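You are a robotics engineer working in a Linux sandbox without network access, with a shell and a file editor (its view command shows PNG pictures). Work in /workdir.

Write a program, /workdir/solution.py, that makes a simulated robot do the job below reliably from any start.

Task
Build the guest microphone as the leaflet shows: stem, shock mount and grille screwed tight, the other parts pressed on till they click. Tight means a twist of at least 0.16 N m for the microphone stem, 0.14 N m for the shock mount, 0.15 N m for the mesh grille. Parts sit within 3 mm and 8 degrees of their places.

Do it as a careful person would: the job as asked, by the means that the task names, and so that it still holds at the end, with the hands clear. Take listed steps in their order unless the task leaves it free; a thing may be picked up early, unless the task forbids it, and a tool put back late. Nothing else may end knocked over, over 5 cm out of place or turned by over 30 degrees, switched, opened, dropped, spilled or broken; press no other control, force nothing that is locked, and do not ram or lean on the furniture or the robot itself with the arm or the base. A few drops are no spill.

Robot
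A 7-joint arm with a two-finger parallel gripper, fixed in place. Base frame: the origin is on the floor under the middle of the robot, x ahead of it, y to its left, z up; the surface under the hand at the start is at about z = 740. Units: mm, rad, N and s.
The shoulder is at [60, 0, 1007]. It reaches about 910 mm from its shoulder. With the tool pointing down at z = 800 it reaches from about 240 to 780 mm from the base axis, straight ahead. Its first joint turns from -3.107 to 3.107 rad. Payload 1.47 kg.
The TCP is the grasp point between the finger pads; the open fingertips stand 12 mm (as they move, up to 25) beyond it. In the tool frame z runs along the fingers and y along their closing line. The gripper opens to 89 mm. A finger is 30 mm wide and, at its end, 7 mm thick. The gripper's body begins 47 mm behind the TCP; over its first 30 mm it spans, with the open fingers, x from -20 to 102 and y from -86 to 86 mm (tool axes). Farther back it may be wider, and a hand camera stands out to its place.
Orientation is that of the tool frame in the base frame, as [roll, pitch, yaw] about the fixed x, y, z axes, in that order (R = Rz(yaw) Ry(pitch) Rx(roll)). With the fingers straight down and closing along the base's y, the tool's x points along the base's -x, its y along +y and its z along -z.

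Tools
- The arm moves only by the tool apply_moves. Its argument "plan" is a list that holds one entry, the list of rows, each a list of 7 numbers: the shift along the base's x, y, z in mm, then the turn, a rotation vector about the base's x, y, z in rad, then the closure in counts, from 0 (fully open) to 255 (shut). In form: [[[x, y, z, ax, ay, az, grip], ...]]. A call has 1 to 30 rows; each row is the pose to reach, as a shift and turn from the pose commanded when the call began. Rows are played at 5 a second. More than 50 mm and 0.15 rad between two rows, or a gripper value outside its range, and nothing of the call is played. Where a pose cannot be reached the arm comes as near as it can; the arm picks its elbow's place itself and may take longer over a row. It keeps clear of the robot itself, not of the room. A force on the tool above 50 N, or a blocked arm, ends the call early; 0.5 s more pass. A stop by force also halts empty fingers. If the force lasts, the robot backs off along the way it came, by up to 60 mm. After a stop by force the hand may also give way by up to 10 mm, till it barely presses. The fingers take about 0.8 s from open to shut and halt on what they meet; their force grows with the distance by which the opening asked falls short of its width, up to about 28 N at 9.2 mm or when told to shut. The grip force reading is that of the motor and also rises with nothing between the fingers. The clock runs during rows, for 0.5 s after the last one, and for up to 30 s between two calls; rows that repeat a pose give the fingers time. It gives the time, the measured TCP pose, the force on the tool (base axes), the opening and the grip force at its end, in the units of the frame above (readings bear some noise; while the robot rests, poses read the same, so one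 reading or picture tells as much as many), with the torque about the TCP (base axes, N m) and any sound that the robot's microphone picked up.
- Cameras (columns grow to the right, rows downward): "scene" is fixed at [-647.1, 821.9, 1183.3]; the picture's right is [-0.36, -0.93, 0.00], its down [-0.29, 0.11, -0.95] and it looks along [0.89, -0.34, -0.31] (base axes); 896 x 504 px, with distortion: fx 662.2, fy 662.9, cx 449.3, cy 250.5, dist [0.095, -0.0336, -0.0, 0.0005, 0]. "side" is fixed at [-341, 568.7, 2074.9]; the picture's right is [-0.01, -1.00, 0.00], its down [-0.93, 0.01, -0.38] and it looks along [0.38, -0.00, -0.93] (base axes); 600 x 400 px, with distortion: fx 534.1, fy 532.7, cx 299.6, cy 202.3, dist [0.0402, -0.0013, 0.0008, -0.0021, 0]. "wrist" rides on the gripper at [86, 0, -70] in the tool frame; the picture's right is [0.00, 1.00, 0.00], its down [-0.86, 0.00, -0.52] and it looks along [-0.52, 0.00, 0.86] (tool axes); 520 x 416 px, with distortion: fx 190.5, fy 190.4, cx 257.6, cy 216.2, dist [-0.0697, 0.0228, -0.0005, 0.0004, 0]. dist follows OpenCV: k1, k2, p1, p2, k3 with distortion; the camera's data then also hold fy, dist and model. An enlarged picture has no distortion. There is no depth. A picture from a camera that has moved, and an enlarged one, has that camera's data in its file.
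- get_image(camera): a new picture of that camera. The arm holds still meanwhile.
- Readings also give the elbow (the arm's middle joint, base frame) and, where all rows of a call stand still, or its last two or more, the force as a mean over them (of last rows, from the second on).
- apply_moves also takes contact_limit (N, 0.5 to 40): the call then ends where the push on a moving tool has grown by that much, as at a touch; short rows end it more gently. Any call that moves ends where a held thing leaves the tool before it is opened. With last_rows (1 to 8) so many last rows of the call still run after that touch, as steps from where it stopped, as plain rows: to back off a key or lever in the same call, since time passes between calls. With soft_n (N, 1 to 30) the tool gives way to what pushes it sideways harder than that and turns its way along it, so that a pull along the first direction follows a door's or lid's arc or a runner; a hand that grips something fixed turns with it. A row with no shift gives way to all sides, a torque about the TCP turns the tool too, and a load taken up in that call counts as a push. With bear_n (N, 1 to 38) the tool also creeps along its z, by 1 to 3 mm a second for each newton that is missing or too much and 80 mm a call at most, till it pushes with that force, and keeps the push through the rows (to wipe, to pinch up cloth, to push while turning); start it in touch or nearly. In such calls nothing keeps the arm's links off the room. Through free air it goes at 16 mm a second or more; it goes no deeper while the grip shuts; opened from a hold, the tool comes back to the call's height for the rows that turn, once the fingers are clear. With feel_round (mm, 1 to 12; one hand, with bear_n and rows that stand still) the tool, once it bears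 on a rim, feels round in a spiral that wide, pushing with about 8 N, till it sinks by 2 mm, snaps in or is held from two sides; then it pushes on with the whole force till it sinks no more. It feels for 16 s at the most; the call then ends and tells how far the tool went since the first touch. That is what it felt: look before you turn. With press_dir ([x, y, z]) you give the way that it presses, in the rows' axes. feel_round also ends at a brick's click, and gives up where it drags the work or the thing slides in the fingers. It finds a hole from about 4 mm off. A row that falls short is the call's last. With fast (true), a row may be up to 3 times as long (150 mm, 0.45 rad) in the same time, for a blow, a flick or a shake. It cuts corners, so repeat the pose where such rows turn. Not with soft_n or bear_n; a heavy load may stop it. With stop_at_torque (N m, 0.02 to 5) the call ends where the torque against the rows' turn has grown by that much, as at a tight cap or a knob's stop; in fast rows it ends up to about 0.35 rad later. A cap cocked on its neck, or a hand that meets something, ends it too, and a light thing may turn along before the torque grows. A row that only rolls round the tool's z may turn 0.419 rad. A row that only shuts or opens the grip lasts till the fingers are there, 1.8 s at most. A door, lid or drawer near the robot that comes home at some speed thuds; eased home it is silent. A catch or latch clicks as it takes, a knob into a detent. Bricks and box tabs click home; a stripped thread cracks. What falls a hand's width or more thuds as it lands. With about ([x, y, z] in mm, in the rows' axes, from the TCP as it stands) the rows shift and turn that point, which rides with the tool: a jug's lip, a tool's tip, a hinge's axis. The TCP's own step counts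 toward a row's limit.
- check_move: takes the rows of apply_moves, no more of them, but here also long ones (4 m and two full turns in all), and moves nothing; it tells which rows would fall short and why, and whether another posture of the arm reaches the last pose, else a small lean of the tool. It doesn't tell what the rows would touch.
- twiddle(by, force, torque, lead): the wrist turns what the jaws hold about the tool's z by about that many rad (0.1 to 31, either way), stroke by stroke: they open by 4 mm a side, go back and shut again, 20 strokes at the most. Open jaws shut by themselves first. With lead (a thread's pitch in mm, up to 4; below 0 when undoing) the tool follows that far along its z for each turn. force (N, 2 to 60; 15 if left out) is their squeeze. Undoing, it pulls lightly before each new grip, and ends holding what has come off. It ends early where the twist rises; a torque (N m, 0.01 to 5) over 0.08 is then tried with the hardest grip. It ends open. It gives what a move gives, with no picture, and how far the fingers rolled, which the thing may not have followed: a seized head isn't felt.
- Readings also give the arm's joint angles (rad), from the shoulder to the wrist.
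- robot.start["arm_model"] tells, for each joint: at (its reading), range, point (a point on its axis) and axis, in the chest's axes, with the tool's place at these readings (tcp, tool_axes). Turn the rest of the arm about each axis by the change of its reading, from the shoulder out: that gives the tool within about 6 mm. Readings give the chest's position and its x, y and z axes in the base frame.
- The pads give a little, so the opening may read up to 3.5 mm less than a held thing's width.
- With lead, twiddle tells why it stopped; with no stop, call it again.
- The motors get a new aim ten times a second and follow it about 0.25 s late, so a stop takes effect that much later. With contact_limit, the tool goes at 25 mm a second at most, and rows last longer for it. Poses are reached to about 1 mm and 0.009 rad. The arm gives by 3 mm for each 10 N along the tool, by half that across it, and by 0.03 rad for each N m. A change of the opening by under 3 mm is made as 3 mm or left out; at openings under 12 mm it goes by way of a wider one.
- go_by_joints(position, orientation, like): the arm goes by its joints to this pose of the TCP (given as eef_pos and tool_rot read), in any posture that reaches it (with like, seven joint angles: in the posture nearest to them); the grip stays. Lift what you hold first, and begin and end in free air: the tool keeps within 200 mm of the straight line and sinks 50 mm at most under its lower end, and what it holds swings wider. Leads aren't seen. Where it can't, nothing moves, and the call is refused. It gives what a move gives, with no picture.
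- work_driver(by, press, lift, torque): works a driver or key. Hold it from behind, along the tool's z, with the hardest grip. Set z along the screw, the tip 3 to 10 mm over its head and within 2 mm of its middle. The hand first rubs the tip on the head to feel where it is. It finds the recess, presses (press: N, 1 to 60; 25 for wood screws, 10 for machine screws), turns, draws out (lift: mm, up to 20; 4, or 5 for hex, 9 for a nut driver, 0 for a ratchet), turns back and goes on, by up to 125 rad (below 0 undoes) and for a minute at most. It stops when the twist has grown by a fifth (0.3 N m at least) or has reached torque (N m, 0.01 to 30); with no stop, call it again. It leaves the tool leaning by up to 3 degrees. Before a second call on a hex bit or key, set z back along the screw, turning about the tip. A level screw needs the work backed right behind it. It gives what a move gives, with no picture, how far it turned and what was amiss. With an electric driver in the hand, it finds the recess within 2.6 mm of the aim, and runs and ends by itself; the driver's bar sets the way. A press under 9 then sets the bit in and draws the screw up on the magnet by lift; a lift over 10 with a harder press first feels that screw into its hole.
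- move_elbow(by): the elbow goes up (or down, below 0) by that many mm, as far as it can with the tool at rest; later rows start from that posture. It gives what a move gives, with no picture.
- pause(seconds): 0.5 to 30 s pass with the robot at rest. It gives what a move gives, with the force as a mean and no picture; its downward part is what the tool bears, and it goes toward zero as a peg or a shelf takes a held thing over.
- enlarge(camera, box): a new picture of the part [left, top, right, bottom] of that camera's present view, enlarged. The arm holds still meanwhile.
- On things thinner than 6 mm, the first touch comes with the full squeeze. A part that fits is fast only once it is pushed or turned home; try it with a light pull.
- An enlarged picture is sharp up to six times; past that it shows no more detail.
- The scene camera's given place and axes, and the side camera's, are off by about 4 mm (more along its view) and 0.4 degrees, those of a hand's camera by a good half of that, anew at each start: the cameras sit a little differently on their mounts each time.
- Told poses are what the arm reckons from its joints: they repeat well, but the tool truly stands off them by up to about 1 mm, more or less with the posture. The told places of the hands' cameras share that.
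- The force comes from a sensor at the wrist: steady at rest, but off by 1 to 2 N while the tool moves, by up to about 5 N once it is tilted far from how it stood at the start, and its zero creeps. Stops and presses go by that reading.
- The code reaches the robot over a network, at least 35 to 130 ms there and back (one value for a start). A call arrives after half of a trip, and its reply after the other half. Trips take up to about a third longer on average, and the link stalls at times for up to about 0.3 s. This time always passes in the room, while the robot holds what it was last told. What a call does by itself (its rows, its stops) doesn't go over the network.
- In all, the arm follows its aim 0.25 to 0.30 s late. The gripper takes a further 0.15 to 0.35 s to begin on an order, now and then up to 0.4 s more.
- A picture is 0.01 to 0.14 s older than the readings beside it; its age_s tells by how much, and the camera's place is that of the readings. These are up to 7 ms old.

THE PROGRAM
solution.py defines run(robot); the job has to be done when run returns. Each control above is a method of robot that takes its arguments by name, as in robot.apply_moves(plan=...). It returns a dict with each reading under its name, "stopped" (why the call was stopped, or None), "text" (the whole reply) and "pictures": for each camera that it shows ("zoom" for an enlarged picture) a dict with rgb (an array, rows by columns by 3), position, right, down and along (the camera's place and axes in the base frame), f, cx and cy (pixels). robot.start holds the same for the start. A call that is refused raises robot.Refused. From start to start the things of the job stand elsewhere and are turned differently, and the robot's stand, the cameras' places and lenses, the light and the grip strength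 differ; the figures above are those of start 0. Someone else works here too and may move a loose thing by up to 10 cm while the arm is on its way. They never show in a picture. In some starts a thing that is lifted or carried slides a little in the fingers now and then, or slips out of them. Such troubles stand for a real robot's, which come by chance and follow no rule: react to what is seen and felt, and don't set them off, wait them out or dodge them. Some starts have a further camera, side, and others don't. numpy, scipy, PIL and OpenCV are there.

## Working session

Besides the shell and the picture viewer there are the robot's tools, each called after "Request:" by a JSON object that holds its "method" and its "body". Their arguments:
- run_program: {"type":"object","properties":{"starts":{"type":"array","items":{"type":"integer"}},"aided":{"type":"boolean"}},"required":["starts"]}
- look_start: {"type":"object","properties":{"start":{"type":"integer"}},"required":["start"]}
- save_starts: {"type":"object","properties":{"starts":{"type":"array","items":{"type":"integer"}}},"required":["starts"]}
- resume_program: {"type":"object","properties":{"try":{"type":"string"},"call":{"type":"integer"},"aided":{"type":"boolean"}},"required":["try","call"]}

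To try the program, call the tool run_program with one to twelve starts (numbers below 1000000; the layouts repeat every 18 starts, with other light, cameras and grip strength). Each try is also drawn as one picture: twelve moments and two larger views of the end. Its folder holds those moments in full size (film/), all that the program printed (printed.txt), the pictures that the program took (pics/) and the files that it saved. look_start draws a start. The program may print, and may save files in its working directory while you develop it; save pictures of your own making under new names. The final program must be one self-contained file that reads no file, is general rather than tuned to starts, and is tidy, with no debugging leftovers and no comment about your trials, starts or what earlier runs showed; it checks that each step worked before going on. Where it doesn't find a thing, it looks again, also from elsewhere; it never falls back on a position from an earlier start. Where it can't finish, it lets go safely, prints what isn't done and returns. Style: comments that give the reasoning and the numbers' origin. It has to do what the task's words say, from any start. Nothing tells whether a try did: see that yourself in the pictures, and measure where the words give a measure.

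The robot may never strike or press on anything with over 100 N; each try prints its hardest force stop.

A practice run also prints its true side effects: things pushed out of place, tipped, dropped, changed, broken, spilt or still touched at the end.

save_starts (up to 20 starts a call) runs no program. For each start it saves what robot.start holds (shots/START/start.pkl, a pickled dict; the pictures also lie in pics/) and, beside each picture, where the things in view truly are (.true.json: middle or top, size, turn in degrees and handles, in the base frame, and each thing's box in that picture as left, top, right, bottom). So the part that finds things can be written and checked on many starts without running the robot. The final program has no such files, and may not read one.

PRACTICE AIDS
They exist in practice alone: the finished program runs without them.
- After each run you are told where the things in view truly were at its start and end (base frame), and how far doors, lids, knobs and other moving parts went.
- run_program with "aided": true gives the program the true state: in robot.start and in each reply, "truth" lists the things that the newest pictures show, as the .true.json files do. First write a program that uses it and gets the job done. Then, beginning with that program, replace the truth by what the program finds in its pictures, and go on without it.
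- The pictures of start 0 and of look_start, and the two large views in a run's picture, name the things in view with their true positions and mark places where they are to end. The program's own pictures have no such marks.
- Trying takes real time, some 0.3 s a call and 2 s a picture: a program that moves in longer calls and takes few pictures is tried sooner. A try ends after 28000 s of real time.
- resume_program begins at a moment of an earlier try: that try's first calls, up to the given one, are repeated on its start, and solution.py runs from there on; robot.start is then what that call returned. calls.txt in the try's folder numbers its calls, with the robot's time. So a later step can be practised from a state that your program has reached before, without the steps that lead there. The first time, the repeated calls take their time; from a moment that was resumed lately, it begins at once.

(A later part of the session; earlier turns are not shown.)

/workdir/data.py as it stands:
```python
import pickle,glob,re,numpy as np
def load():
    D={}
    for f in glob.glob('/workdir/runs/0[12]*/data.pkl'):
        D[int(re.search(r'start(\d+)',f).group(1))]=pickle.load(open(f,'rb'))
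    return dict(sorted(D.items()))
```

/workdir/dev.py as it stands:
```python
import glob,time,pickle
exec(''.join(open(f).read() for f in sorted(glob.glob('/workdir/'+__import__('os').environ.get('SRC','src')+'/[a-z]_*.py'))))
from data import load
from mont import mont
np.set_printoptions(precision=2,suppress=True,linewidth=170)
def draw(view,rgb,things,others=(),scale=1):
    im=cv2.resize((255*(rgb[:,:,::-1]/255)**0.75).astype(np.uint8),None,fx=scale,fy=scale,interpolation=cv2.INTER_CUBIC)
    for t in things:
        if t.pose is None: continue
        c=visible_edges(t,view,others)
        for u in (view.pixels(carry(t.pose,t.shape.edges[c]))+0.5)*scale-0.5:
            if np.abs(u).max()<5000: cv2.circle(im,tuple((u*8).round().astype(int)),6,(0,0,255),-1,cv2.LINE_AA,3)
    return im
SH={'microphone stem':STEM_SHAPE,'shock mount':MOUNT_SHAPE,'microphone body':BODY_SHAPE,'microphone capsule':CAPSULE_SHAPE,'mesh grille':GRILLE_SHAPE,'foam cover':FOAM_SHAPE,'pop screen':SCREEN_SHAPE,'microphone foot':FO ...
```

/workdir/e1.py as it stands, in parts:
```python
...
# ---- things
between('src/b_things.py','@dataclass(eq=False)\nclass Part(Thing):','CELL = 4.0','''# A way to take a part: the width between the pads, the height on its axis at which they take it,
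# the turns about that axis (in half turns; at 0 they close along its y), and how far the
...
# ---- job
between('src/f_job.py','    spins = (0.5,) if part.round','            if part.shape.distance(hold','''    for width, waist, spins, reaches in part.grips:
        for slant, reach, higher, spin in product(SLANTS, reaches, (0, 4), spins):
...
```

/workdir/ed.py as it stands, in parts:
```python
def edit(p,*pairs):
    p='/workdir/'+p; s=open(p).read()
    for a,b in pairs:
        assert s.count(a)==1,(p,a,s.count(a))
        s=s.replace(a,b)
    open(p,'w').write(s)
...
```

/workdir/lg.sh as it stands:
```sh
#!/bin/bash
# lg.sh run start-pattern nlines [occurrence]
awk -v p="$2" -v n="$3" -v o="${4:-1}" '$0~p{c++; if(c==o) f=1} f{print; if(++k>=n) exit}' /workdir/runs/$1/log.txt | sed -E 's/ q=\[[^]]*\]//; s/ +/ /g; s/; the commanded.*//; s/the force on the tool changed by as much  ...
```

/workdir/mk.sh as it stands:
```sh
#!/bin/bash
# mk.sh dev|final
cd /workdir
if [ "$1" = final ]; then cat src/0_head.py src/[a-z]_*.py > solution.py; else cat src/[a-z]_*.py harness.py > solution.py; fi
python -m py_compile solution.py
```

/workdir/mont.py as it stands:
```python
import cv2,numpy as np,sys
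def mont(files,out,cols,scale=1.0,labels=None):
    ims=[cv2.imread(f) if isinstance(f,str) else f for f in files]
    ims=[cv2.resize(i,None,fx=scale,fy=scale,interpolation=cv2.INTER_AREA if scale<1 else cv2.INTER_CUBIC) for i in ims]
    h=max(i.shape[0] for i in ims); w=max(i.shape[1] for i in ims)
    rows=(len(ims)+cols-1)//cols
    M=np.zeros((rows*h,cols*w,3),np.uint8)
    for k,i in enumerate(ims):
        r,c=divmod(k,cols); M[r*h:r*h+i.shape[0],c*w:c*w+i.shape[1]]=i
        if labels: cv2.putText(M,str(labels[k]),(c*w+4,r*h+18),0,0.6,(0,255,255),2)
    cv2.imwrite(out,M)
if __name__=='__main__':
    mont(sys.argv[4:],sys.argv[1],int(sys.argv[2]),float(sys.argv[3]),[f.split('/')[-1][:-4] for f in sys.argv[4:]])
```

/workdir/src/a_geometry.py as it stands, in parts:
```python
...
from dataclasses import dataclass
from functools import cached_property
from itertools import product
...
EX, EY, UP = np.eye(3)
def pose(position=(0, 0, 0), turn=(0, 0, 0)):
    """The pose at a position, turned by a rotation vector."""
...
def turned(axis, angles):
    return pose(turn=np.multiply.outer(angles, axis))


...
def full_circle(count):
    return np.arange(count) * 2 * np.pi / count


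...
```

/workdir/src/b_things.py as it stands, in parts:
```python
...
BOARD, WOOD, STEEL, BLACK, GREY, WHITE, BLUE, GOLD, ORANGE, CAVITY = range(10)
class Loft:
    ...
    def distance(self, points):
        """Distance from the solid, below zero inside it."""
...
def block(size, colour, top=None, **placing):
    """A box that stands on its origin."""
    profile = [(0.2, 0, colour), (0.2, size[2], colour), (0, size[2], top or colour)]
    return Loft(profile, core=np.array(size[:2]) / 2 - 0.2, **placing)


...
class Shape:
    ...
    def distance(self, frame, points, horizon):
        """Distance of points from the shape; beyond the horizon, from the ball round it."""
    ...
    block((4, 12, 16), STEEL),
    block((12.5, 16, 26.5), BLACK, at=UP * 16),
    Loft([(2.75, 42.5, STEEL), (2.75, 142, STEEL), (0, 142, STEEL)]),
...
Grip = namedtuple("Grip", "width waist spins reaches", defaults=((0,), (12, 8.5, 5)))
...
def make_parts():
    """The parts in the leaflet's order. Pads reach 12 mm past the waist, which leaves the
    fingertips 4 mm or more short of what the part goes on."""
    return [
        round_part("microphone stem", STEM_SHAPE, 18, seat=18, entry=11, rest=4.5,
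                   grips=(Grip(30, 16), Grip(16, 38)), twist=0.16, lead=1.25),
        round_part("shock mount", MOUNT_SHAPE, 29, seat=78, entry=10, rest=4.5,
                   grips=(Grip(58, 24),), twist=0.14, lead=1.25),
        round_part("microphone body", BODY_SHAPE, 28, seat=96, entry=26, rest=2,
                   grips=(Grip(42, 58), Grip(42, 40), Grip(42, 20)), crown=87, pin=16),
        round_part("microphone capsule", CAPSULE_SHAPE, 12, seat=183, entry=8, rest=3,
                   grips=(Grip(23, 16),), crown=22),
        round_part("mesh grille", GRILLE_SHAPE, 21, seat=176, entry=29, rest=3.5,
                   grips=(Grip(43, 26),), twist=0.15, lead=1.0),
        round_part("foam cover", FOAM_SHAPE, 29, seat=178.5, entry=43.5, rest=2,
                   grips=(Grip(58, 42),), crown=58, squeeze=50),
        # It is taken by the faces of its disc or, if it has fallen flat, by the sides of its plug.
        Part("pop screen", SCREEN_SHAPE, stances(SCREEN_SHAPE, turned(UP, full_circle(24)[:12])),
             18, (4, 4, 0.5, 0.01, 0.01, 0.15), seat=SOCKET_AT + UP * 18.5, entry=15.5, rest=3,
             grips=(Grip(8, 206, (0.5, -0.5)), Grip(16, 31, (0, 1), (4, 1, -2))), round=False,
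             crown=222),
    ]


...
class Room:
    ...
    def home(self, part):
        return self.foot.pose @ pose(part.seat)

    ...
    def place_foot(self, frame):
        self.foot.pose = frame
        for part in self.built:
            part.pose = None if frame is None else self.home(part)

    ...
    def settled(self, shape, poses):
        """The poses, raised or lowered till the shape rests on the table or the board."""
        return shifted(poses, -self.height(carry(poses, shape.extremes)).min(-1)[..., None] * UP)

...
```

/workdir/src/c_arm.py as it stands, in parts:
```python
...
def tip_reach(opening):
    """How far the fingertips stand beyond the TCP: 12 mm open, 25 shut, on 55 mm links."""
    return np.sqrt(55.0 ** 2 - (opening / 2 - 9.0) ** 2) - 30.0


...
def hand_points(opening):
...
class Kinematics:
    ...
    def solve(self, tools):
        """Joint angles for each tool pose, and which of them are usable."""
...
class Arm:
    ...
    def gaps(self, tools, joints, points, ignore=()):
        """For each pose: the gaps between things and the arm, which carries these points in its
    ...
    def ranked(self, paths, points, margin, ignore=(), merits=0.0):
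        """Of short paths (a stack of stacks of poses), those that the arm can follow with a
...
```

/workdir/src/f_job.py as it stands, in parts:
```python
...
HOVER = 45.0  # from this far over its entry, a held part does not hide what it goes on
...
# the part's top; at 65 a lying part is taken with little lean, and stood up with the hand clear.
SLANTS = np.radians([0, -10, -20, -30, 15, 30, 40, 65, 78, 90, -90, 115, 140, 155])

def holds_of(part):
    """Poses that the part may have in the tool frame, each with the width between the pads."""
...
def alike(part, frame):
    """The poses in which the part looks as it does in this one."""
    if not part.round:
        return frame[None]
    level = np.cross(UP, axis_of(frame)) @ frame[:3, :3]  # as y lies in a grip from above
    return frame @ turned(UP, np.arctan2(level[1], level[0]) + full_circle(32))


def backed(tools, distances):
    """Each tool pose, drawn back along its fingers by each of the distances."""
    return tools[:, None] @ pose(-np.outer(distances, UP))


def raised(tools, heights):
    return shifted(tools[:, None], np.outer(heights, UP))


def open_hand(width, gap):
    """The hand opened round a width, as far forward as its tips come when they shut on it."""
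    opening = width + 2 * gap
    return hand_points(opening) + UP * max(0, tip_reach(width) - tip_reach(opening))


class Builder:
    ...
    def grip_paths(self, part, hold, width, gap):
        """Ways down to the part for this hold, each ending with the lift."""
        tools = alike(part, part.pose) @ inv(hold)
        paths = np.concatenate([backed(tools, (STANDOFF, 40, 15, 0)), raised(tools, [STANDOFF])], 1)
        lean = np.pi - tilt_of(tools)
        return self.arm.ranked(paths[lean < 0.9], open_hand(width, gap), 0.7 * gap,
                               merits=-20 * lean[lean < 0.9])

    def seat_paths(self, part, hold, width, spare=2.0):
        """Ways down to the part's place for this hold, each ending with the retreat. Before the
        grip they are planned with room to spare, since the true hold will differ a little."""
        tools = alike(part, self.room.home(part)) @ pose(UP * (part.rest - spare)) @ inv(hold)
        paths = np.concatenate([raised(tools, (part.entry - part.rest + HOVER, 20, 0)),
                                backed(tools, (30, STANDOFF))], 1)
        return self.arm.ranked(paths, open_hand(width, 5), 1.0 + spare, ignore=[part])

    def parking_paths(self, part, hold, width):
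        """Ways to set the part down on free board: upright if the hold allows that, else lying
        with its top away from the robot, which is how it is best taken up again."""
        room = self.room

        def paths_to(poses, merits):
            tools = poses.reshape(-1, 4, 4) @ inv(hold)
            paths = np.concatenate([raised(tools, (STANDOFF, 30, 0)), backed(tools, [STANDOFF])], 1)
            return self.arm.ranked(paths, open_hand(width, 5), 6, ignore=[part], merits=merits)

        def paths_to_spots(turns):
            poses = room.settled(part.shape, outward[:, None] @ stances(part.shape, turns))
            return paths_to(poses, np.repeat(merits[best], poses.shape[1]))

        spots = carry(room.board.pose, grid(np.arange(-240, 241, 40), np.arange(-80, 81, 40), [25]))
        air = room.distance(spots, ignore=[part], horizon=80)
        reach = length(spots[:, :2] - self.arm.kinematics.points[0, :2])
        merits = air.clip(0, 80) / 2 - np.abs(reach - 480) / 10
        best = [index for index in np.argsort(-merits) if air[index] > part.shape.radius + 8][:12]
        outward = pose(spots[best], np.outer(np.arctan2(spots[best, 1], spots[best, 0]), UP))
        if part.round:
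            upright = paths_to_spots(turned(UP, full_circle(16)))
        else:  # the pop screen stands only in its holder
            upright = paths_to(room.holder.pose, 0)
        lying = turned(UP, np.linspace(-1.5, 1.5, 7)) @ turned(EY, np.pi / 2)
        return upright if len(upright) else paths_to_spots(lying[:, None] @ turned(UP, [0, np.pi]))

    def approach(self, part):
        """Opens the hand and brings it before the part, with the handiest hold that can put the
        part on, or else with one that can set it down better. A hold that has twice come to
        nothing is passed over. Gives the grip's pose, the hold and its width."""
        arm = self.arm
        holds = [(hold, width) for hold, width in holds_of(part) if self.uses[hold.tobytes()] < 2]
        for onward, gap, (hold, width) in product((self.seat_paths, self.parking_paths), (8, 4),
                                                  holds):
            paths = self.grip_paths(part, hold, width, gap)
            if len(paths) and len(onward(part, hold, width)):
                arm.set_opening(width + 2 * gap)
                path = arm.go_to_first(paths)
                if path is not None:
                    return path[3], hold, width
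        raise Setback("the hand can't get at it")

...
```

```bash
cd /workdir; cat > t17.py <<'EOF'
from dev import *
import json
for s in (0,1,2,3,4,5,6,8,11,14,15):
    st=pickle.load(open(f'shots/{s}/start.pkl','rb')); T={}
    for f in glob.glob(f'/workdir/shots/{s}/pics/*.true.json'):
        d=json.load(open(f)); d=d if isinstance(d,list) else d.get('things',d)
        for t in d: T[t['name']]=t
    class R: start=st; Refused=Exception
    b=Builder(R()); room=b.room; arm=b.arm
    yaw=UP*np.radians(T['microphone foot']['yaw'])
    room.board.pose=pose((*T['green work board']['centre'][:2],740),yaw)
    room.built=room.parts[:6]; room.place_foot(pose((*T['microphone foot']['centre'][:2],746),yaw))
    room.holder.pose=pose((*T['pop screen']['centre'][:2],746),yaw)
    part=room.parts[6]; out=[]
    for slant in (-35,-45,-50,65):
      for back in (35,):
        width,waist,reach=18,35,4
        hold=(pose(UP * (tip_reach(width) - reach)) @ turned(EY, np.pi - np.radians(slant)) @ pose(-UP * waist) @ turned(UP, np.pi * (slant>0)))
        tools = alike(part, room.home(part)) @ pose(UP * (part.rest - 2)) @ inv(hold)
        paths = np.concatenate([raised(tools, (part.entry - part.rest + HOVER, 20, 0)),backed(tools, (back,))], 1)
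        pts=open_hand(width,5)
        j,u=arm.kinematics.solve(paths[0])
        g,h=arm.gaps(paths[0],j,pts,[part])
        out.append(f"{slant}: {''.join(map(str,u.astype(int)))} g={g.min():.0f} h={h.min():.0f} q0={j[:,0].max():.2f} q3={j[:,3].min():.2f} self={part.shape.distance(hold, hand_points(width + 3), 5).min():.1f}")
    print(s,' | '.join(out))
EOF
python t17.py
```

```text
0 -35: 1110 g=9 h=43 q0=1.66 q3=0.29 self=2.5 | -45: 0000 g=7 h=38 q0=1.70 q3=0.10 self=2.5 | -50: 0000 g=7 h=27 q0=1.72 q3=0.10 self=2.5 | 65: 0000 g=5 h=39 q0=1.77 q3=0.10 self=2.5
1 -35: 1111 g=9 h=43 q0=1.49 q3=0.99 self=2.5 | -45: 1111 g=7 h=38 q0=1.55 q3=0.47 self=2.5 | -50: 1110 g=7 h=27 q0=1.59 q3=0.09 self=2.5 | 65: 0000 g=5 h=39 q0=1.64 q3=0.10 self=2.5
2 -35: 1110 g=9 h=43 q0=1.56 q3=0.47 self=2.5 | -45: 0000 g=7 h=38 q0=1.61 q3=0.10 self=2.5 | -50: 0000 g=7 h=27 q0=1.63 q3=0.10 self=2.5 | 65: 0000 g=5 h=39 q0=1.68 q3=0.10 self=2.5
3 -35: 1111 g=9 h=43 q0=0.70 q3=1.90 self=2.5 | -45: 1111 g=7 h=38 q0=0.76 q3=1.76 self=2.5 | -50: 1111 g=7 h=27 q0=0.79 q3=1.69 self=2.5 | 65: 1111 g=5 h=39 q0=0.86 q3=1.45 self=2.5
4 -35: 1111 g=9 h=43 q0=0.89 q3=1.31 self=2.5 | -45: 1111 g=7 h=38 q0=0.94 q3=1.02 self=2.5 | -50: 1111 g=7 h=27 q0=0.96 q3=0.83 self=2.5 | 65: 0000 g=5 h=39 q0=1.03 q3=0.13 self=2.5
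5 -35: 1111 g=9 h=43 q0=1.43 q3=1.27 self=2.5 | -45: 1111 g=7 h=38 q0=1.48 q3=1.04 self=2.5 | -50: 1111 g=7 h=27 q0=1.51 q3=0.91 self=2.5 | 65: 1110 g=5 h=39 q0=1.59 q3=0.13 self=2.5
6 -35: 1111 g=9 h=43 q0=1.60 q3=1.00 self=2.5 | -45: 1110 g=7 h=38 q0=1.66 q3=0.39 self=2.5 | -50: 1110 g=7 h=27 q0=1.68 q3=0.10 self=2.5 | 65: 0000 g=5 h=39 q0=1.73 q3=0.10 self=2.5
8 -35: 1111 g=9 h=43 q0=1.54 q3=1.30 self=2.5 | -45: 1111 g=7 h=38 q0=1.59 q3=1.05 self=2.5 | -50: 1111 g=7 h=27 q0=1.62 q3=0.89 self=2.5 | 65: 1110 g=5 h=39 q0=1.69 q3=0.11 self=2.5
11 -35: 1111 g=9 h=43 q0=0.61 q3=2.04 self=2.5 | -45: 1111 g=7 h=38 q0=0.69 q3=1.92 self=2.5 | -50: 1111 g=7 h=27 q0=0.72 q3=1.85 self=2.5 | 65: 1111 g=5 h=39 q0=0.79 q3=1.66 self=2.5
14 -35: 1111 g=9 h=43 q0=0.90 q3=1.71 self=2.5 | -45: 1111 g=7 h=38 q0=0.95 q3=1.52 self=2.5 | -50: 1111 g=7 h=27 q0=0.97 q3=1.42 self=2.5 | 65: 1111 g=5 h=39 q0=1.03 q3=1.06 self=2.5
15 -35: 1111 g=9 h=43 q0=1.47 q3=1.51 self=2.5 | -45: 1111 g=7 h=38 q0=1.53 q3=1.33 self=2.5 | -50: 1111 g=7 h=27 q0=1.56 q3=1.23 self=2.5 | 65: 1111 g=5 h=39 q0=1.62 q3=0.84 self=2.5
```

```bash
cd /workdir; ls runs | wc -l; for d in runs/*/; do if grep -q "slipped out\|no longer feel" $d/printed.txt 2>/dev/null; then echo "$d $(grep -h 'slipped out\|no longer feel' $d/printed.txt | cut -d: -f1 | tr '\n' ',')"; fi; done; ls runs | awk -F_ '{print $1}' | uniq -c | tail -25 | tr '\n' ' '
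```

```text
78
runs/021_start11/ foam cover,
runs/023_start2/ foam cover,foam cover,
runs/024_start3/ foam cover,
runs/024_start7/ microphone body,
runs/028_start37/ foam cover,
runs/028_start42/ microphone stem,
runs/028_start44/ foam cover,
runs/028_start48/ foam cover,
runs/030_start53/ foam cover,
      1 015       1 016       1 017       2 018      12 019       4 020       2 021       1 022       4 023       8 024       1 025       1 026       1 027       6 028      12 029       7 030       1 031       1 032       1 033       1 034       1 035       1 036       1 037       1 038       1 039 
```

```bash
cd /workdir; cat ed.py; python - <<'EOF'
from ed import *
edit('src/f_job.py',
("SLANTS = np.radians([0, -10, -20, -30, 15, 30, 40, 65, 78, 90, -90, 115, 140, 155])",
 "SLANTS = np.radians([0, -10, -20, -30, 15, 30, 40, 65, 78, 90, -90, -45, -36, 115, 140, 155])"),
("""        return self.arm.ranked(paths[lean < 0.9], open_hand(width, gap), 0.7 * gap,
                               merits=-20 * lean[lean < 0.9])""",
"""        return self.arm.ranked(paths[lean < 1], open_hand(width, gap), 0.7 * gap,
                               merits=-20 * lean[lean < 1])"""),
)
EOF
grep -n "STANDOFF" src/*.py
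```

```text
def edit(p,*pairs):
    p='/workdir/'+p; s=open(p).read()
    for a,b in pairs:
        assert s.count(a)==1,(p,a,s.count(a))
        s=s.replace(a,b)
    open(p,'w').write(s)
def between(p,a,b,new):
    p='/workdir/'+p; s=open(p).read(); i=s.index(a); j=s.index(b,i) if b else len(s)
    open(p,'w').write(s[:i]+new+s[j:])
src/f_job.py:7:STANDOFF = 70.0  # the hand stops this far back from a grip, to look once more
src/f_job.py:62:        paths = np.concatenate([backed(tools, (STANDOFF, 40, 15, 0)), raised(tools, [STANDOFF])], 1)
src/f_job.py:72:                                backed(tools, (30, STANDOFF))], 1)
src/f_job.py:82:            paths = np.concatenate([raised(tools, (STANDOFF, 30, 0)), backed(tools, [STANDOFF])], 1)
src/f_job.py:127:        arm.slide(grip @ pose(-UP * (STANDOFF - 10)))
src/f_job.py:156:        arm.slide(arm.tool @ pose(-UP * STANDOFF))
src/f_job.py:167:        arm.slide(shifted(tool, UP * (STANDOFF - 10)))
src/f_job.py:276:            arm.ranked(raised(tools, (STANDOFF, 30, 0)), hand_points(opening), 2, ignore=[part]))
src/f_job.py:369:            arm.slide(shifted(arm.tool, UP * STANDOFF))
```

```bash
cd /workdir; python - <<'EOF'
from ed import *
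edit('src/f_job.py',
("""    def parking_paths(self, part, hold, width):
        \"\"\"Ways to set the part down on free board: upright if the hold allows that, else lying
        with its top away from the robot, which is how it is best taken up again.\"\"\"""",
"""    def parking_paths(self, part, hold, width, may_lie=True):
        \"\"\"Ways to set the part down on free board: upright if the hold allows that, else lying
        with its top away from the robot, which is how it is best taken up again.\"\"\""""),
("""            upright = paths_to(room.holder.pose, 0)
        lying = turned(UP, np.linspace(-1.5, 1.5, 7)) @ turned(EY, np.pi / 2)
        return upright if len(upright) else paths_to_spots(lying[:, None] @ turned(UP, [0, np.pi]))
""",
"""            upright = paths_to(room.holder.pose @ turned(UP, [0, np.pi]), 0)
        if len(upright) or not may_lie:
            return upright
        lying = turned(UP, np.linspace(-1.5, 1.5, 7)) @ turned(EY, np.pi / 2)
        return paths_to_spots(lying[:, None] @ turned(UP, [0, np.pi]))
"""),
("""        part on, or else with one that can set it down better. A hold that has twice come to
        nothing is passed over. Gives the grip's pose, the hold and its width.\"\"\"""",
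"""        part on, else with one that can stand it up or lay it down better. A hold that has twice
        come to nothing is passed over. Gives the grip's pose, the hold and its width.\"\"\""""),
("""        for onward, gap, (hold, width) in product((self.seat_paths, self.parking_paths), (8, 4),
                                                  holds):
""",
"""        aims = self.seat_paths, partial(self.parking_paths, may_lie=False), self.parking_paths
        for onward, gap, (hold, width) in product(aims, (8, 4), holds):
"""))
edit('src/a_geometry.py',("from functools import cached_property","from functools import cached_property, partial"))
edit('src/b_things.py',("Grip(16, 31, (0, 1), (4, 1, -2))","Grip(17, 31, (0, 1), (4, 1, -2))"),("block((12.5, 16, 26.5), BLACK","block((12.5, 16, 26.5), BLACK"))
EOF
cat > t17.py <<'EOF'
from dev import *
import json
for s in (0,1,2,4,5,6,8,15):
    st=pickle.load(open(f'shots/{s}/start.pkl','rb')); T={}
    for f in glob.glob(f'/workdir/shots/{s}/pics/*.true.json'):
        d=json.load(open(f)); d=d if isinstance(d,list) else d.get('things',d)
        for t in d: T[t['name']]=t
    class R: start=st; Refused=Exception
    b=Builder(R()); room=b.room; arm=b.arm
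    yaw=UP*np.radians(T['microphone foot']['yaw'])
    room.board.pose=pose((*T['green work board']['centre'][:2],740),yaw)
    room.built=room.parts[:6]; room.place_foot(pose((*T['microphone foot']['centre'][:2],746),yaw))
    room.holder.pose=pose((*T['pop screen']['centre'][:2],746),yaw)
    part=room.parts[6]; out={}
    for hold,width in holds_of(part):
        sl=round(np.degrees(np.arctan2(hold[0,2],-hold[2,2])))
        if width==8 or sl not in(65,78,-45,-36): continue
        o=out.setdefault(sl,[0,0,0,0])
        o[0]+=len(b.seat_paths(part,hold,width))>0; o[1]+=len(b.parking_paths(part,hold,width,False))>0
        n=0
        for a in full_circle(8):
            part.pose=room.settled(part.shape,room.board.pose@pose((150,-60,20))@turned(UP,a)@turned(EY,np.pi/2+0.02)@pose(-UP*26))
            n+=len(b.grip_paths(part,hold,width,8))>0
        o[2]=max(o[2],n); o[3]+=n>0; part.pose=None
    print(s,out)
EOF
python t17.py
```

```text
0 {65: [0, 0, 3, 2], 78: [0, 0, 5, 4], -45: [0, 0, 0, 0], -36: [0, 8, 0, 0]}
1 {65: [0, 0, 3, 2], 78: [0, 0, 6, 4], -45: [0, 0, 0, 0], -36: [6, 8, 0, 0]}
2 {65: [0, 0, 3, 2], 78: [0, 0, 6, 4], -45: [0, 0, 0, 0], -36: [0, 8, 0, 0]}
4 {65: [0, 0, 3, 2], 78: [0, 0, 5, 4], -45: [6, 0, 0, 0], -36: [6, 8, 0, 0]}
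5 {65: [0, 0, 3, 2], 78: [0, 0, 6, 4], -45: [6, 0, 0, 0], -36: [6, 8, 0, 0]}
6 {65: [0, 0, 3, 2], 78: [0, 0, 5, 4], -45: [0, 0, 0, 0], -36: [6, 8, 0, 0]}
8 {65: [0, 0, 3, 2], 78: [0, 0, 5, 4], -45: [6, 0, 0, 0], -36: [6, 8, 0, 0]}
15 {65: [0, 0, 3, 2], 78: [0, 0, 6, 4], -45: [6, 0, 0, 0], -36: [6, 8, 0, 0]}
```

```bash
cd /workdir; cp -r src src_pivot_draft; python - <<'EOF'
from ed import *
edit('src/f_job.py',
("90, -90, -45, -36, 115,","90, -90, 115,"),
("paths[lean < 1], open","paths[lean < 0.9], open"),("lean[lean < 1])","lean[lean < 0.9])"),
("width, may_lie=True):","width):"),
("""            upright = paths_to(room.holder.pose @ turned(UP, [0, np.pi]), 0)
        if len(upright) or not may_lie:
            return upright
        lying = turned(UP, np.linspace(-1.5, 1.5, 7)) @ turned(EY, np.pi / 2)
        return paths_to_spots(lying[:, None] @ turned(UP, [0, np.pi]))
""","""            upright = paths_to(room.holder.pose, 0)
        lying = turned(UP, np.linspace(-1.5, 1.5, 7)) @ turned(EY, np.pi / 2)
        return upright if len(upright) else paths_to_spots(lying[:, None] @ turned(UP, [0, np.pi]))
"""),
("""        part on, else with one that can stand it up or lay it down better. A hold that has twice
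        come to nothing is passed over. Gives the grip's pose, the hold and its width.\"\"\"""",
"""        part on, or else with one that can set it down better. A hold that has twice come to
        nothing is passed over. Gives the grip's pose, the hold and its width.\"\"\""""),
("""        aims = self.seat_paths, partial(self.parking_paths, may_lie=False), self.parking_paths
        for onward, gap, (hold, width) in product(aims, (8, 4), holds):
""","""        for onward, gap, (hold, width) in product((self.seat_paths, self.parking_paths), (8, 4),
                                                  holds):
"""))
edit('src/a_geometry.py',("cached_property, partial","cached_property"))
EOF
./mk.sh dev
```

```text
(no output)
```

Request:
{"method": "run_program", "body": {"starts": [69,66,67,68,70,71,72], "aided": true}}

```text
start 69: the program ran to its end; ended at 658 s after 435 calls; force stops 0; side effects: none; picture: runs/040_start69/film.png
truly, at the start (base frame, mm): microphone stem middle [218.0, 381.0, 759.0], turned -97.0 degrees; shock mount middle [61.0, 447.0, 768.0], turned -86.0 degrees; microphone body middle [374.0, 328.0, 767.0], turned 42.0 degrees; microphone capsule middle [424.0, 426.0, 757.0], turned 152.0 degrees; mesh grille middle [320.0, 171.0, 769.0], turned 143.0 degrees; foam cover middle [469.0, 380.0, 775.0], turned -129.0 degrees; pop screen middle [110.0, 633.0, 857.0], turned -45.0 degrees; green work board middle [244.0, 428.0, 751.0], turned -45.0 degrees; microphone foot middle [272.0, 456.0, 763.0], turned -45.0 degrees
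truly, at the end (base frame, mm): microphone stem middle [291.0, 436.0, 799.0], turned -131.0 degrees; shock mount middle [291.0, 436.0, 846.0], turned -111.0 degrees; microphone body middle [291.0, 436.0, 890.0], turned -22.0 degrees; microphone capsule middle [291.0, 436.0, 940.0], turned 168.0 degrees; mesh grille middle [291.0, 436.0, 945.0], turned 170.0 degrees; foam cover middle [291.0, 436.0, 954.0], turned -113.0 degrees; pop screen middle [238.0, 490.0, 876.0], turned -46.0 degrees; microphone foot middle [271.0, 456.0, 763.0], turned -46.0 degrees; green work board middle [244.0, 428.0, 751.0], turned -45.0 degrees; guest microphone leaflet middle [535.0, 573.0, 873.0], turned -52.0 degrees
The microphone is built.

start 66: the program ran to its end; ended at 696 s after 458 calls; force stops 0; side effects: none; picture: runs/040_start66/film.png
truly, at the start (base frame, mm): microphone stem middle [89.0, 588.0, 759.0], turned 74.0 degrees; shock mount middle [192.0, 658.0, 768.0], turned 91.0 degrees; microphone body middle [309.0, 368.0, 767.0], turned 144.0 degrees; microphone capsule middle [173.0, 440.0, 757.0], turned -60.0 degrees; mesh grille middle [450.0, 334.0, 769.0], turned 7.0 degrees; foam cover middle [354.0, 281.0, 775.0], turned -67.0 degrees; pop screen middle [110.0, 704.0, 857.0], turned -45.0 degrees; purple t-shirt middle [724.0, 354.0, 784.0], its own corners (two of the hem, then the upper outer ends) [[652.0, 415.0, 743.0], [744.0, 360.0, 742.0], [576.0, 320.0, 752.0], [718.0, 445.0, 741.0]], the middle of its top edge [780.0, 254.0, 745.0], 12% lying open
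truly, at the end (base frame, mm): microphone stem middle [292.0, 508.0, 799.0], turned -168.0 degrees; shock mount middle [292.0, 508.0, 846.0], turned 91.0 degrees; microphone body middle [292.0, 508.0, 890.0], turned -38.0 degrees; microphone capsule middle [292.0, 508.0, 940.0], turned -80.0 degrees; mesh grille middle [292.0, 508.0, 945.0], turned 39.0 degrees; foam cover middle [292.0, 508.0, 954.0], turned -39.0 degrees; pop screen middle [238.0, 562.0, 876.0], turned -46.0 degrees; microphone foot middle [272.0, 528.0, 763.0], turned -46.0 degrees; green work board middle [244.0, 499.0, 751.0], turned -45.0 degrees; guest microphone leaflet middle [521.0, 726.0, 873.0], turned -47.0 degrees
The microphone is built.

start 67: the program ran to its end; ended at 989 s after 609 calls; force stops 0; side effects: none; picture: runs/040_start67/film.png
truly, at the start (base frame, mm): microphone stem middle [78.0, 511.0, 759.0], turned 78.0 degrees; shock mount middle [125.0, 675.0, 768.0], turned -60.0 degrees; microphone body middle [305.0, 390.0, 767.0], turned -25.0 degrees; microphone capsule middle [303.0, 465.0, 757.0], turned -47.0 degrees; mesh grille middle [233.0, 235.0, 767.0], turned 120.0 degrees; foam cover middle [441.0, 424.0, 774.0], turned -128.0 degrees; pop screen middle [39.0, 704.0, 857.0], turned -45.0 degrees; microphone foot middle [202.0, 527.0, 763.0], turned -45.0 degrees; green work board middle [173.0, 499.0, 751.0], turned -45.0 degrees
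truly, at the end (base frame, mm): microphone stem middle [222.0, 505.0, 799.0], turned 10.0 degrees; shock mount middle [222.0, 505.0, 846.0], turned -57.0 degrees; microphone body middle [222.0, 505.0, 890.0], turned -6.0 degrees; microphone capsule middle [222.0, 505.0, 940.0], turned -50.0 degrees; mesh grille middle [222.0, 505.0, 945.0], turned 113.0 degrees; foam cover middle [222.0, 505.0, 954.0], turned 78.0 degrees; pop screen middle [170.0, 560.0, 876.0], turned -46.0 degrees; microphone foot middle [203.0, 525.0, 763.0], turned -47.0 degrees; green work board middle [173.0, 498.0, 751.0], turned -45.0 degrees; guest microphone leaflet middle [380.0, 784.0, 873.0], turned -57.0 degrees
microphone stem: it slipped out of the fingers
foam cover: it is not to be seen on its place
foam cover: it is not to be seen on its place
The microphone is built.

start 68: the program ran to its end; ended at 787 s after 505 calls; force stops 0; side effects: none; picture: runs/040_start68/film.png
truly, at the start (base frame, mm): microphone stem middle [319.0, 285.0, 759.0], turned -150.0 degrees; shock mount middle [303.0, 425.0, 768.0], turned -60.0 degrees; microphone body middle [244.0, 167.0, 767.0], turned 175.0 degrees; microphone capsule middle [297.0, 190.0, 757.0], turned 68.0 degrees; mesh grille middle [470.0, -30.0, 769.0], turned -16.0 degrees; foam cover middle [332.0, -50.0, 775.0], turned 32.0 degrees; pop screen middle [425.0, 470.0, 857.0], turned -90.0 degrees; green work board middle [375.0, 230.0, 751.0], turned -90.0 degrees; microphone foot middle [415.0, 230.0, 763.0], turned -90.0 degrees
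truly, at the end (base frame, mm): microphone stem middle [415.0, 203.0, 799.0], turned 76.0 degrees; shock mount middle [415.0, 203.0, 846.0], turned -92.0 degrees; microphone body middle [415.0, 203.0, 890.0], turned -159.0 degrees; microphone capsule middle [415.0, 203.0, 940.0], turned 54.0 degrees; mesh grille middle [415.0, 203.0, 945.0], turned 20.0 degrees; foam cover middle [415.0, 203.0, 954.0], turned 66.0 degrees; pop screen middle [414.0, 279.0, 876.0], turned -90.0 degrees; microphone foot middle [415.0, 231.0, 763.0], turned -90.0 degrees; green work board middle [375.0, 230.0, 751.0], turned -90.0 degrees; guest microphone leaflet middle [723.0, 176.0, 873.0], turned -98.0 degrees
microphone stem: it slipped out of the fingers
foam cover: it is not to be seen on its place
The microphone is built.

start 70: the program ran to its end; ended at 655 s after 422 calls; force stops 0; side effects: none; picture: runs/040_start70/film.png
truly, at the start (base frame, mm): microphone stem middle [155.0, 540.0, 759.0], turned -116.0 degrees; shock mount middle [124.0, 456.0, 768.0], turned -22.0 degrees; microphone body middle [458.0, 405.0, 767.0], turned -115.0 degrees; microphone capsule middle [209.0, 440.0, 757.0], turned -24.0 degrees; mesh grille middle [450.0, 321.0, 769.0], turned -118.0 degrees; foam cover middle [537.0, 270.0, 772.0], turned 37.0 degrees; pop screen middle [145.0, 668.0, 857.0], turned -45.0 degrees; microphone foot middle [308.0, 491.0, 763.0], turned -45.0 degrees; green work board middle [279.0, 463.0, 751.0], turned -45.0 degrees; guest microphone leaflet middle [556.0, 622.0, 873.0], turned -36.0 degrees
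truly, at the end (base frame, mm): microphone stem middle [327.0, 471.0, 799.0], turned 178.0 degrees; shock mount middle [327.0, 471.0, 846.0], turned -49.0 degrees; microphone body middle [327.0, 471.0, 890.0], turned -30.0 degrees; microphone capsule middle [327.0, 471.0, 940.0], turned -33.0 degrees; mesh grille middle [327.0, 471.0, 945.0], turned -87.0 degrees; foam cover middle [327.0, 471.0, 954.0], turned 80.0 degrees; pop screen middle [274.0, 525.0, 876.0], turned -45.0 degrees; microphone foot middle [308.0, 491.0, 763.0], turned -46.0 degrees; green work board middle [279.0, 463.0, 751.0], turned -45.0 degrees; guest microphone leaflet middle [556.0, 622.0, 873.0], turned -36.0 degrees
The microphone is built.

start 71: the program ran to its end; ended at 712 s after 474 calls; force stops 0; side effects: none; picture: runs/040_start71/film.png
truly, at the start (base frame, mm): microphone stem middle [70.0, 604.0, 759.0], turned -150.0 degrees; shock mount middle [221.0, 721.0, 766.0], turned -68.0 degrees; microphone body middle [176.0, 434.0, 767.0], turned 119.0 degrees; microphone capsule middle [404.0, 509.0, 757.0], turned 112.0 degrees; mesh grille middle [433.0, 392.0, 769.0], turned -39.0 degrees; foam cover middle [414.0, 203.0, 769.0], turned -58.0 degrees; pop screen middle [110.0, 704.0, 857.0], turned -45.0 degrees
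truly, at the end (base frame, mm): microphone stem middle [291.0, 506.0, 799.0], turned -11.0 degrees; shock mount middle [291.0, 506.0, 846.0], turned -51.0 degrees; microphone body middle [291.0, 506.0, 890.0], turned -38.0 degrees; microphone capsule middle [291.0, 506.0, 940.0], turned 130.0 degrees; mesh grille middle [291.0, 506.0, 945.0], turned -9.0 degrees; foam cover middle [291.0, 506.0, 954.0], turned -37.0 degrees; pop screen middle [238.0, 560.0, 876.0], turned -46.0 degrees; microphone foot middle [271.0, 526.0, 763.0], turned -46.0 degrees; green work board middle [244.0, 499.0, 751.0], turned -45.0 degrees; guest microphone leaflet middle [534.0, 706.0, 873.0], turned -30.0 degrees
foam cover: it is not to be seen on its place
foam cover: the pads no longer feel it
The microphone is built.

start 72: the program ran to its end; ended at 711 s after 464 calls; force stops 0; side effects: none; picture: runs/040_start72/film.png
truly, at the start (base frame, mm): microphone stem middle [41.0, 680.0, 759.0], turned -1.0 degrees; shock mount middle [-55.0, 522.0, 765.0], turned -155.0 degrees; microphone body middle [64.0, 468.0, 767.0], turned 21.0 degrees; microphone capsule middle [233.0, 404.0, 757.0], turned -137.0 degrees; mesh grille middle [377.0, 409.0, 769.0], turned -71.0 degrees; foam cover middle [268.0, 308.0, 775.0], turned 138.0 degrees; pop screen middle [4.0, 739.0, 857.0], turned -45.0 degrees; green work board middle [138.0, 534.0, 751.0], turned -45.0 degrees; microphone foot middle [166.0, 562.0, 763.0], turned -45.0 degrees
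truly, at the end (base frame, mm): microphone stem middle [187.0, 541.0, 799.0], turned -4.0 degrees; shock mount middle [187.0, 541.0, 846.0], turned 153.0 degrees; microphone body middle [187.0, 541.0, 890.0], turned -175.0 degrees; microphone capsule middle [187.0, 541.0, 940.0], turned -128.0 degrees; mesh grille middle [187.0, 541.0, 945.0], turned -40.0 degrees; foam cover middle [187.0, 541.0, 954.0], turned 151.0 degrees; pop screen middle [133.0, 596.0, 876.0], turned -46.0 degrees; microphone foot middle [167.0, 561.0, 763.0], turned -45.0 degrees; green work board middle [138.0, 534.0, 751.0], turned -45.0 degrees; guest microphone leaflet middle [358.0, 812.0, 873.0], turned -50.0 degrees
microphone body: it is no longer where it was
The microphone is built.
```

```bash
cd /workdir; ls runs/040_start67; for s in 67 68 71; do echo == $s; W=170 ./lg.sh 040_start$s "^advance foam" 400 | grep -v "^ #\|^ = \|^ spot" | head -48; done
```

```text
calls.txt
film
film.png
log.txt
o
pics
printed.txt
solution.py
== 67
advance foam cover cpu=110
inspect foam cover cpu=110
 inspect True 1.24 foam cover c=[441.5 421.9 772.9] tilt=11.8 err=[0.5 -2.1 -1.1] true tilt=11
pick foam cover cpu=111
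approach foam cover cpu=111
 approach slant=0 lean=12 hold=[0 0 51.23]
 check True 0.64 pic 453 foam cover c=[441.9 422.2 772.8] tilt=11.8 err=[0.9 -1.8 -1.2] true tilt=11
insert foam cover cpu=112
 hold True H0=0.59 H1=0.63 pic 462 moved [0.03 0.27 5.25 -0.02 -0.01 0 ] foam cover c=[222.6 503.7 1036.6] tilt=0.4 err=[0.6 -1.3 -2.4] true tilt=0 tool err [-0.7 1.2 2.4
 check True 0.65 pic 464 foot c=[202.1 522.5 763 ] tilt=0.0 err=[-0.9 -2.5 0 ] true tilt=0 yaw=-47.2/-47.0
 check True 0.35 pic 462 body c=[221 502.1 889.5] tilt=0.0 err=[-1 -2.9 -0.5] true tilt=0
 check False 0.00 pic 462 capsule c=[221 502.1 940 ] tilt=0.0 err=[-1 -2.9 0 ] true tilt=0
 check True 0.33 pic 462 mesh grille c=[220.5 502.2 944.5] tilt=0.0 err=[-1.5 -2.8 -0.5] true tilt=0
 hold True H0=0.59 H1=0.60 pic 466 moved [0.08 -0.01 0.08 0 -0.01 0 ] foam cover c=[220.6 501.8 1008.3] tilt=0.3 err=[0.6 -1.2 -2.7] true tilt=1 tool err [-0.7 1.2 2.7]
 check True 0.30 pic 466 body c=[220.5 502.2 889.5] tilt=0.0 err=[-1.5 -2.8 -0.5] true tilt=0
 check False 0.00 pic 466 capsule c=[220.5 502.2 940 ] tilt=0.0 err=[-1.5 -2.8 0 ] true tilt=0
 check False 0.21 pic 466 mesh grille c=[220.5 502.2 944.5] tilt=0.0 err=[-1.5 -2.8 -0.5] true tilt=0
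 TRUTH foam cover [220.0, 503.0, 997.0] -> [165.0, 431.0, 786.0] tilt 126 at #471
 TRUTH foam cover [165.0, 431.0, 786.0] -> [185.0, 398.0, 775.0] tilt 90 at #472
 inserted over_seat=2.0
press foam cover cpu=113
 check False 0.07 pic 476 foam cover c=[220.5 502.2 955.1] tilt=0.0 err=[29.5 107.2 180.1] true tilt=90
SETBACK in press: it is not to be seen on its place
SETBACK in advance: it is not to be seen on its place
back_off cpu=113
advance foam cover cpu=113
inspect foam cover cpu=113
 on_seat False [0.1 0.1 0.08 0.05 0.08 0.13 0.12 0.13 0.17 0.12 0.1 0.1 ]
 inspect False 0.10 foam cover c=[220.5 502.2 955.1] tilt=0.0 err=[29.5 107.2 180.1] true tilt=90
survey cpu=115
 correction [1.81 -0.36 0.75 -5.78 -0.1 -0.41]
inspect foam cover cpu=130
 inspect True 1.20 foam cover c=[190.6 392.9 775.4] tilt=90.3 err=[-0.4 -2.1 0.4] true tilt=90
pick foam cover cpu=131
approach foam cover cpu=131
 approach slant=90 lean=11 hold=[42 0 9.23]
 check True 0.60 pic 519 foam cover c=[190.5 392.7 775.4] tilt=90.4 err=[-0.5 -2.3 0.4] true tilt=90
insert foam cover cpu=132
 hold True H0=0.69 H1=0.68 pic 528 moved [-0.4 0.38 -0.48 0 0.24 0.03] foam cover c=[220.6 501.8 1042.1] tilt=0.3 err=[1.6 -1.2 -1.9] true tilt=1 tool err [1.9 0.1 -2 ]
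 check True 0.00 pic 530 foot c=[201.5 522.7 763 ] tilt=0.0 err=[-1.5 -2.3 0 ] true tilt=0 yaw=-47.2/-47.0
 check False 0.00 pic 528 body c=[220.5 502.2 889.5] tilt=0.0 err=[-1.5 -2.8 -0.5] true tilt=0
 check False 0.00 pic 528 capsule c=[220.5 502.2 940 ] tilt=0.0 err=[-1.5 -2.8 0 ] true tilt=0
 check False 0.10 pic 528 mesh grille c=[220.5 502.2 944.5] tilt=0.0 err=[-1.5 -2.8 -0.5] true tilt=0
 hold True H0=0.49 H1=0.59 pic 532 moved [0.86 0.38 -0.25 0 2.08 0.04] foam cover c=[219.8 502.3 1007.9] tilt=2.2 err=[0.8 -1.7 -2.1] true tilt=0 tool err [2.1 0.9 -1.6]
 check False 0.00 pic 532 body c=[220.5 502.2 889.5] tilt=0.0 err=[-1.5 -2.8 -0.5] true tilt=0
 check False 0.00 pic 532 capsule c=[220.5 502.2 940 ] tilt=0.0 err=[-1.5 -2.8 0 ] true tilt=0
 check True 0.45 pic 532 mesh grille c=[220.5 502.4 944.5] tilt=0.0 err=[-1.5 -2.6 -0.5] true tilt=0
 TRUTH foam cover [219.0, 504.0, 996.0] -> [218.0, 501.0, 987.0] tilt 11 at #537
== 68
advance foam cover cpu=82
inspect foam cover cpu=82
 inspect True 1.25 foam cover c=[332.8 -49.3 773.6] tilt=0.8 err=[0.8 0.7 -1.4] true tilt=0
pick foam cover cpu=84
approach foam cover cpu=84
 approach slant=0 lean=1 hold=[0 0 51.23]
 check True 0.67 pic 423 foam cover c=[332.8 -49.2 773.6] tilt=0.8 err=[0.8 0.8 -1.4] true tilt=0
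insert foam cover cpu=84
 hold True H0=0.70 H1=0.71 pic 432 moved [0.35 0.06 0.32 -0.01 0.01 0 ] foam cover c=[416.2 203.3 1040.9] tilt=0.1 err=[1.2 1.3 -1.1] true tilt=1 tool err [1.8 -0.1 1.1]
 check True 0.77 pic 434 foot c=[414.6 229.7 763 ] tilt=0.0 err=[-0.4 -0.3 0 ] true tilt=0 yaw=-90.9/-90.0
 check True 0.48 pic 432 body c=[415.2 202.3 889.5] tilt=0.0 err=[0.2 0.3 -0.5] true tilt=0
 check False 0.00 pic 432 capsule c=[415.2 202.3 940 ] tilt=0.0 err=[0.2 0.3 0 ] true tilt=0
 check True 0.55 pic 432 mesh grille c=[415.6 202.7 944.5] tilt=0.0 err=[0.6 0.7 -0.5] true tilt=0
 hold True H0=0.63 H1=0.63 pic 436 moved [0.08 0.07 0.07 -0.02 0 0 ] foam cover c=[415.7 202.5 1008.5] tilt=0.2 err=[0.7 1.5 -1.5] true tilt=1 tool err [1.6 -0.6 1.5]
 check True 0.50 pic 436 body c=[415.9 202.6 889.5] tilt=0.0 err=[0.9 0.6 -0.5] true tilt=0
 check False 0.00 pic 436 capsule c=[415.9 202.6 940 ] tilt=0.0 err=[0.9 0.6 0 ] true tilt=0
 check True 0.44 pic 436 mesh grille c=[415.9 202.6 944.5] tilt=0.0 err=[0.9 0.6 -0.5] true tilt=0
 TRUTH foam cover [415.0, 201.0, 996.0] -> [413.0, 200.0, 981.0] tilt 7 at #441
 inserted over_seat=2.0
press foam cover cpu=85
 check False 0.19 pic 446 foam cover c=[415.9 202.6 955.2] tilt=0.0 err=[2.9 2.6 -25.9] true tilt=7
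SETBACK in press: it is not to be seen on its place
SETBACK in advance: it is not to be seen on its place
back_off cpu=85
advance foam cover cpu=85
inspect foam cover cpu=85
 on_seat True [0.57 0.58 0.58 0.59 0.49 0.24 0.2 0.23 0.17 0.15 0.2 0.16]
 inspect True 1.25 foam cover c=[413.6 200.5 979.8] tilt=6.4 err=[0.6 0.5 -1.2] true tilt=7
press foam cover cpu=87
 check True 0.77 pic 461 foam cover c=[413.5 200.9 979.2] tilt=6.4 err=[0.5 0.9 -1.8] true tilt=7
 TRUTH foam cover [413.0, 200.0, 981.0] -> [415.0, 202.0, 954.0] tilt 0 at #463
 check True 0.83 pic 467 foam cover c=[415.5 202.8 952.7] tilt=0.2 err=[0.5 0.8 -1.3] true tilt=0
advance pop screen cpu=87
inspect pop screen cpu=87
 inspect True 1.08 pop screen c=[425.1 470.3 857.5] tilt=0.2 err=[0.1 0.3 0.5] true tilt=0 yaw=-90.4/-90.0
pick pop screen cpu=89
approach pop screen cpu=89
 approach slant=0 lean=0 hold=[0 0 218.77]
 check True 0.89 pic 480 pop screen c=[425 470.5 857.5] tilt=0.2 err=[0 0.5 0.5] true tilt=0 yaw=-90.1/-90.0
insert pop screen cpu=90
 hold True H0=0.64 H1=0.65 pic 489 moved [1.31 -0.26 0.58 -0.11 0.06 -0.06] pop screen c=[418.1 278.3 934.8] tilt=0.2 err=[1.1 0.3 2.8] true tilt=0 yaw=-90.7/-91.0 tool e
 check True 0.70 pic 491 foot c=[414 230 763.] tilt=0.0 err=[-1 0 0.] true tilt=0 yaw=-90.9/-90.0
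 check True 0.82 pic 489 foot c=[414.3 229.9 763 ] tilt=0.0 err=[-0.7 -0.1 0 ] true tilt=0 yaw=-90.9/-90.0
 hold True H0=0.71 H1=0.72 pic 493 moved [-0.15 0.07 0.12 -0.01 -0.2 -0.01] pop screen c=[415.4 278.2 903.2] tilt=0.3 err=[1.4 0.2 2.2] true tilt=0 yaw=-90.7/-91.0 tool e
 check True 0.83 pic 493 foot c=[414.4 230.1 763 ] tilt=0.0 err=[-0.6 0.1 0 ] true tilt=0 yaw=-90.9/-90.0
 inserted over_seat=3.6
press pop screen cpu=91
 check True 0.82 pic 504 pop screen c=[414.9 278.6 876 ] tilt=0.5 err=[0.9 -0.4 0 ] true tilt=0 yaw=-90.4/-90.0
== 71
advance foam cover cpu=59
inspect foam cover cpu=59
 inspect True 1.19 foam cover c=[414.2 203.2 767.1] tilt=1.6 err=[0.2 0.2 -1.9] true tilt=0
pick foam cover cpu=60
approach foam cover cpu=60
 approach slant=0 lean=2 hold=[0 0 51.23]
 check True 0.49 pic 366 foam cover c=[414.4 203 767.1] tilt=1.6 err=[0.4 0 -1.9] true tilt=0
insert foam cover cpu=61
 hold True H0=0.67 H1=0.72 pic 375 moved [-0.01 -0.44 -0.01 0.05 0 -0.02] foam cover c=[290.3 507.1 1041.9] tilt=0.2 err=[-0.7 0.1 -2.1] true tilt=2 tool err [-0.5 -0.6 2
 check True 0.68 pic 377 foot c=[269.1 524.5 763 ] tilt=0.0 err=[-1.9 -1.5 0 ] true tilt=0 yaw=-46.5/-46.0
 check False 0.30 pic 375 body c=[288.4 504.2 889.5] tilt=0.0 err=[-2.6 -1.8 -0.5] true tilt=0
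 check False 0.00 pic 375 capsule c=[288.4 504.2 940 ] tilt=0.0 err=[-2.6 -1.8 0 ] true tilt=0
 check False 0.25 pic 375 mesh grille c=[288.3 504.2 944.5] tilt=0.0 err=[-2.7 -1.8 -0.5] true tilt=0
 hold True H0=0.66 H1=0.68 pic 379 moved [0.23 -0.28 0.24 0.04 -0.04 -0.01] foam cover c=[288.1 504 1008.5] tilt=0.4 err=[0.1 1 -2.5] true tilt=1 tool err [0.7 -0.7 2.5]
 check True 0.32 pic 379 body c=[288.4 504.1 889.5] tilt=0.0 err=[-2.6 -1.9 -0.5] true tilt=0
 check False 0.00 pic 379 capsule c=[288.4 504.1 940 ] tilt=0.0 err=[-2.6 -1.9 0 ] true tilt=0
 check False 0.19 pic 379 mesh grille c=[288.4 504.1 944.5] tilt=0.0 err=[-2.6 -1.9 -0.5] true tilt=0
 TRUTH foam cover [289.0, 503.0, 996.0] -> [285.0, 497.0, 987.0] tilt 20 at #384
 inserted over_seat=2.0
press foam cover cpu=62
 check False 0.17 pic 389 foam cover c=[288.4 504.1 955.1] tilt=0.0 err=[3.4 7.1 -31.9] true tilt=20
SETBACK in press: it is not to be seen on its place
SETBACK in advance: it is not to be seen on its place
back_off cpu=62
advance foam cover cpu=62
inspect foam cover cpu=62
 on_seat True [0.24 0.28 0.28 0.28 0.26 0.25 0.25 0.12 0.09 0.16 0.61 0.6 ]
 inspect True 1.19 foam cover c=[284.3 497.5 985.6] tilt=19.5 err=[-0.7 0.5 -1.4] true tilt=20
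pick foam cover cpu=64
approach foam cover cpu=64
 approach slant=0 lean=19 hold=[0 0 51.23]
 check True 0.54 pic 404 foam cover c=[283.4 497.2 985.5] tilt=19.5 err=[-1.6 0.2 -1.5] true tilt=20
SETBACK in pick: the pads no longer feel it
SETBACK in advance: the pads no longer feel it
back_off cpu=64
 hold True H0=0.65 H1=0.65 pic 412 moved [-2.29 -0.03 -2.02 -0.01 -0.04 0 ] foam cover c=[271.6 487.7 1023.7] tilt=19.3 err=[-6.4 -2.3 -0.3] true tilt=14 tool err [6.6 0 
advance foam cover cpu=64
insert foam cover cpu=64
 hold True H0=0.50 H1=0.60 pic 415 moved [-3.54 0.17 2.44 -0.01 -0.01 0 ] foam cover c=[292.1 504.9 1038.5] tilt=0.0 err=[-3.9 -1.1 -1.5] true tilt=8 tool err [4.1 -0.5 1
 check True 0.72 pic 417 foot c=[271.1 526.4 763 ] tilt=0.0 err=[0.1 0.4 0 ] true tilt=0 yaw=-45.8/-46.0
 check True 0.47 pic 415 body c=[289.8 505.9 889.5] tilt=0.0 err=[-1.2 -0.1 -0.5] true tilt=0
 check False 0.00 pic 415 capsule c=[289.8 505.9 940 ] tilt=0.0 err=[-1.2 -0.1 0 ] true tilt=0
 check True 0.55 pic 415 mesh grille c=[289.4 505.5 944.5] tilt=0.0 err=[-1.6 -0.5 -0.5] true tilt=0
 hold True H0=0.48 H1=0.59 pic 419 moved [0.23 -0.01 0.2 0.01 0.03 0 ] foam cover c=[289.5 505.3 1009 ] tilt=0.1 err=[-3.5 -0.7 -1 ] true tilt=8 tool err [3.6 -0.1 1 ]
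 check True 0.38 pic 419 body c=[289.3 505.5 889.5] tilt=0.0 err=[-1.7 -0.5 -0.5] true tilt=0
 check False 0.00 pic 419 capsule c=[289.3 505.5 940 ] tilt=0.0 err=[-1.7 -0.5 0 ] true tilt=0
 check True 0.47 pic 419 mesh grille c=[289.3 505.5 944.5] tilt=0.0 err=[-1.7 -0.5 -0.5] true tilt=0
 TRUTH foam cover [293.0, 507.0, 996.0] -> [291.0, 506.0, 955.0] tilt 0 at #424
```

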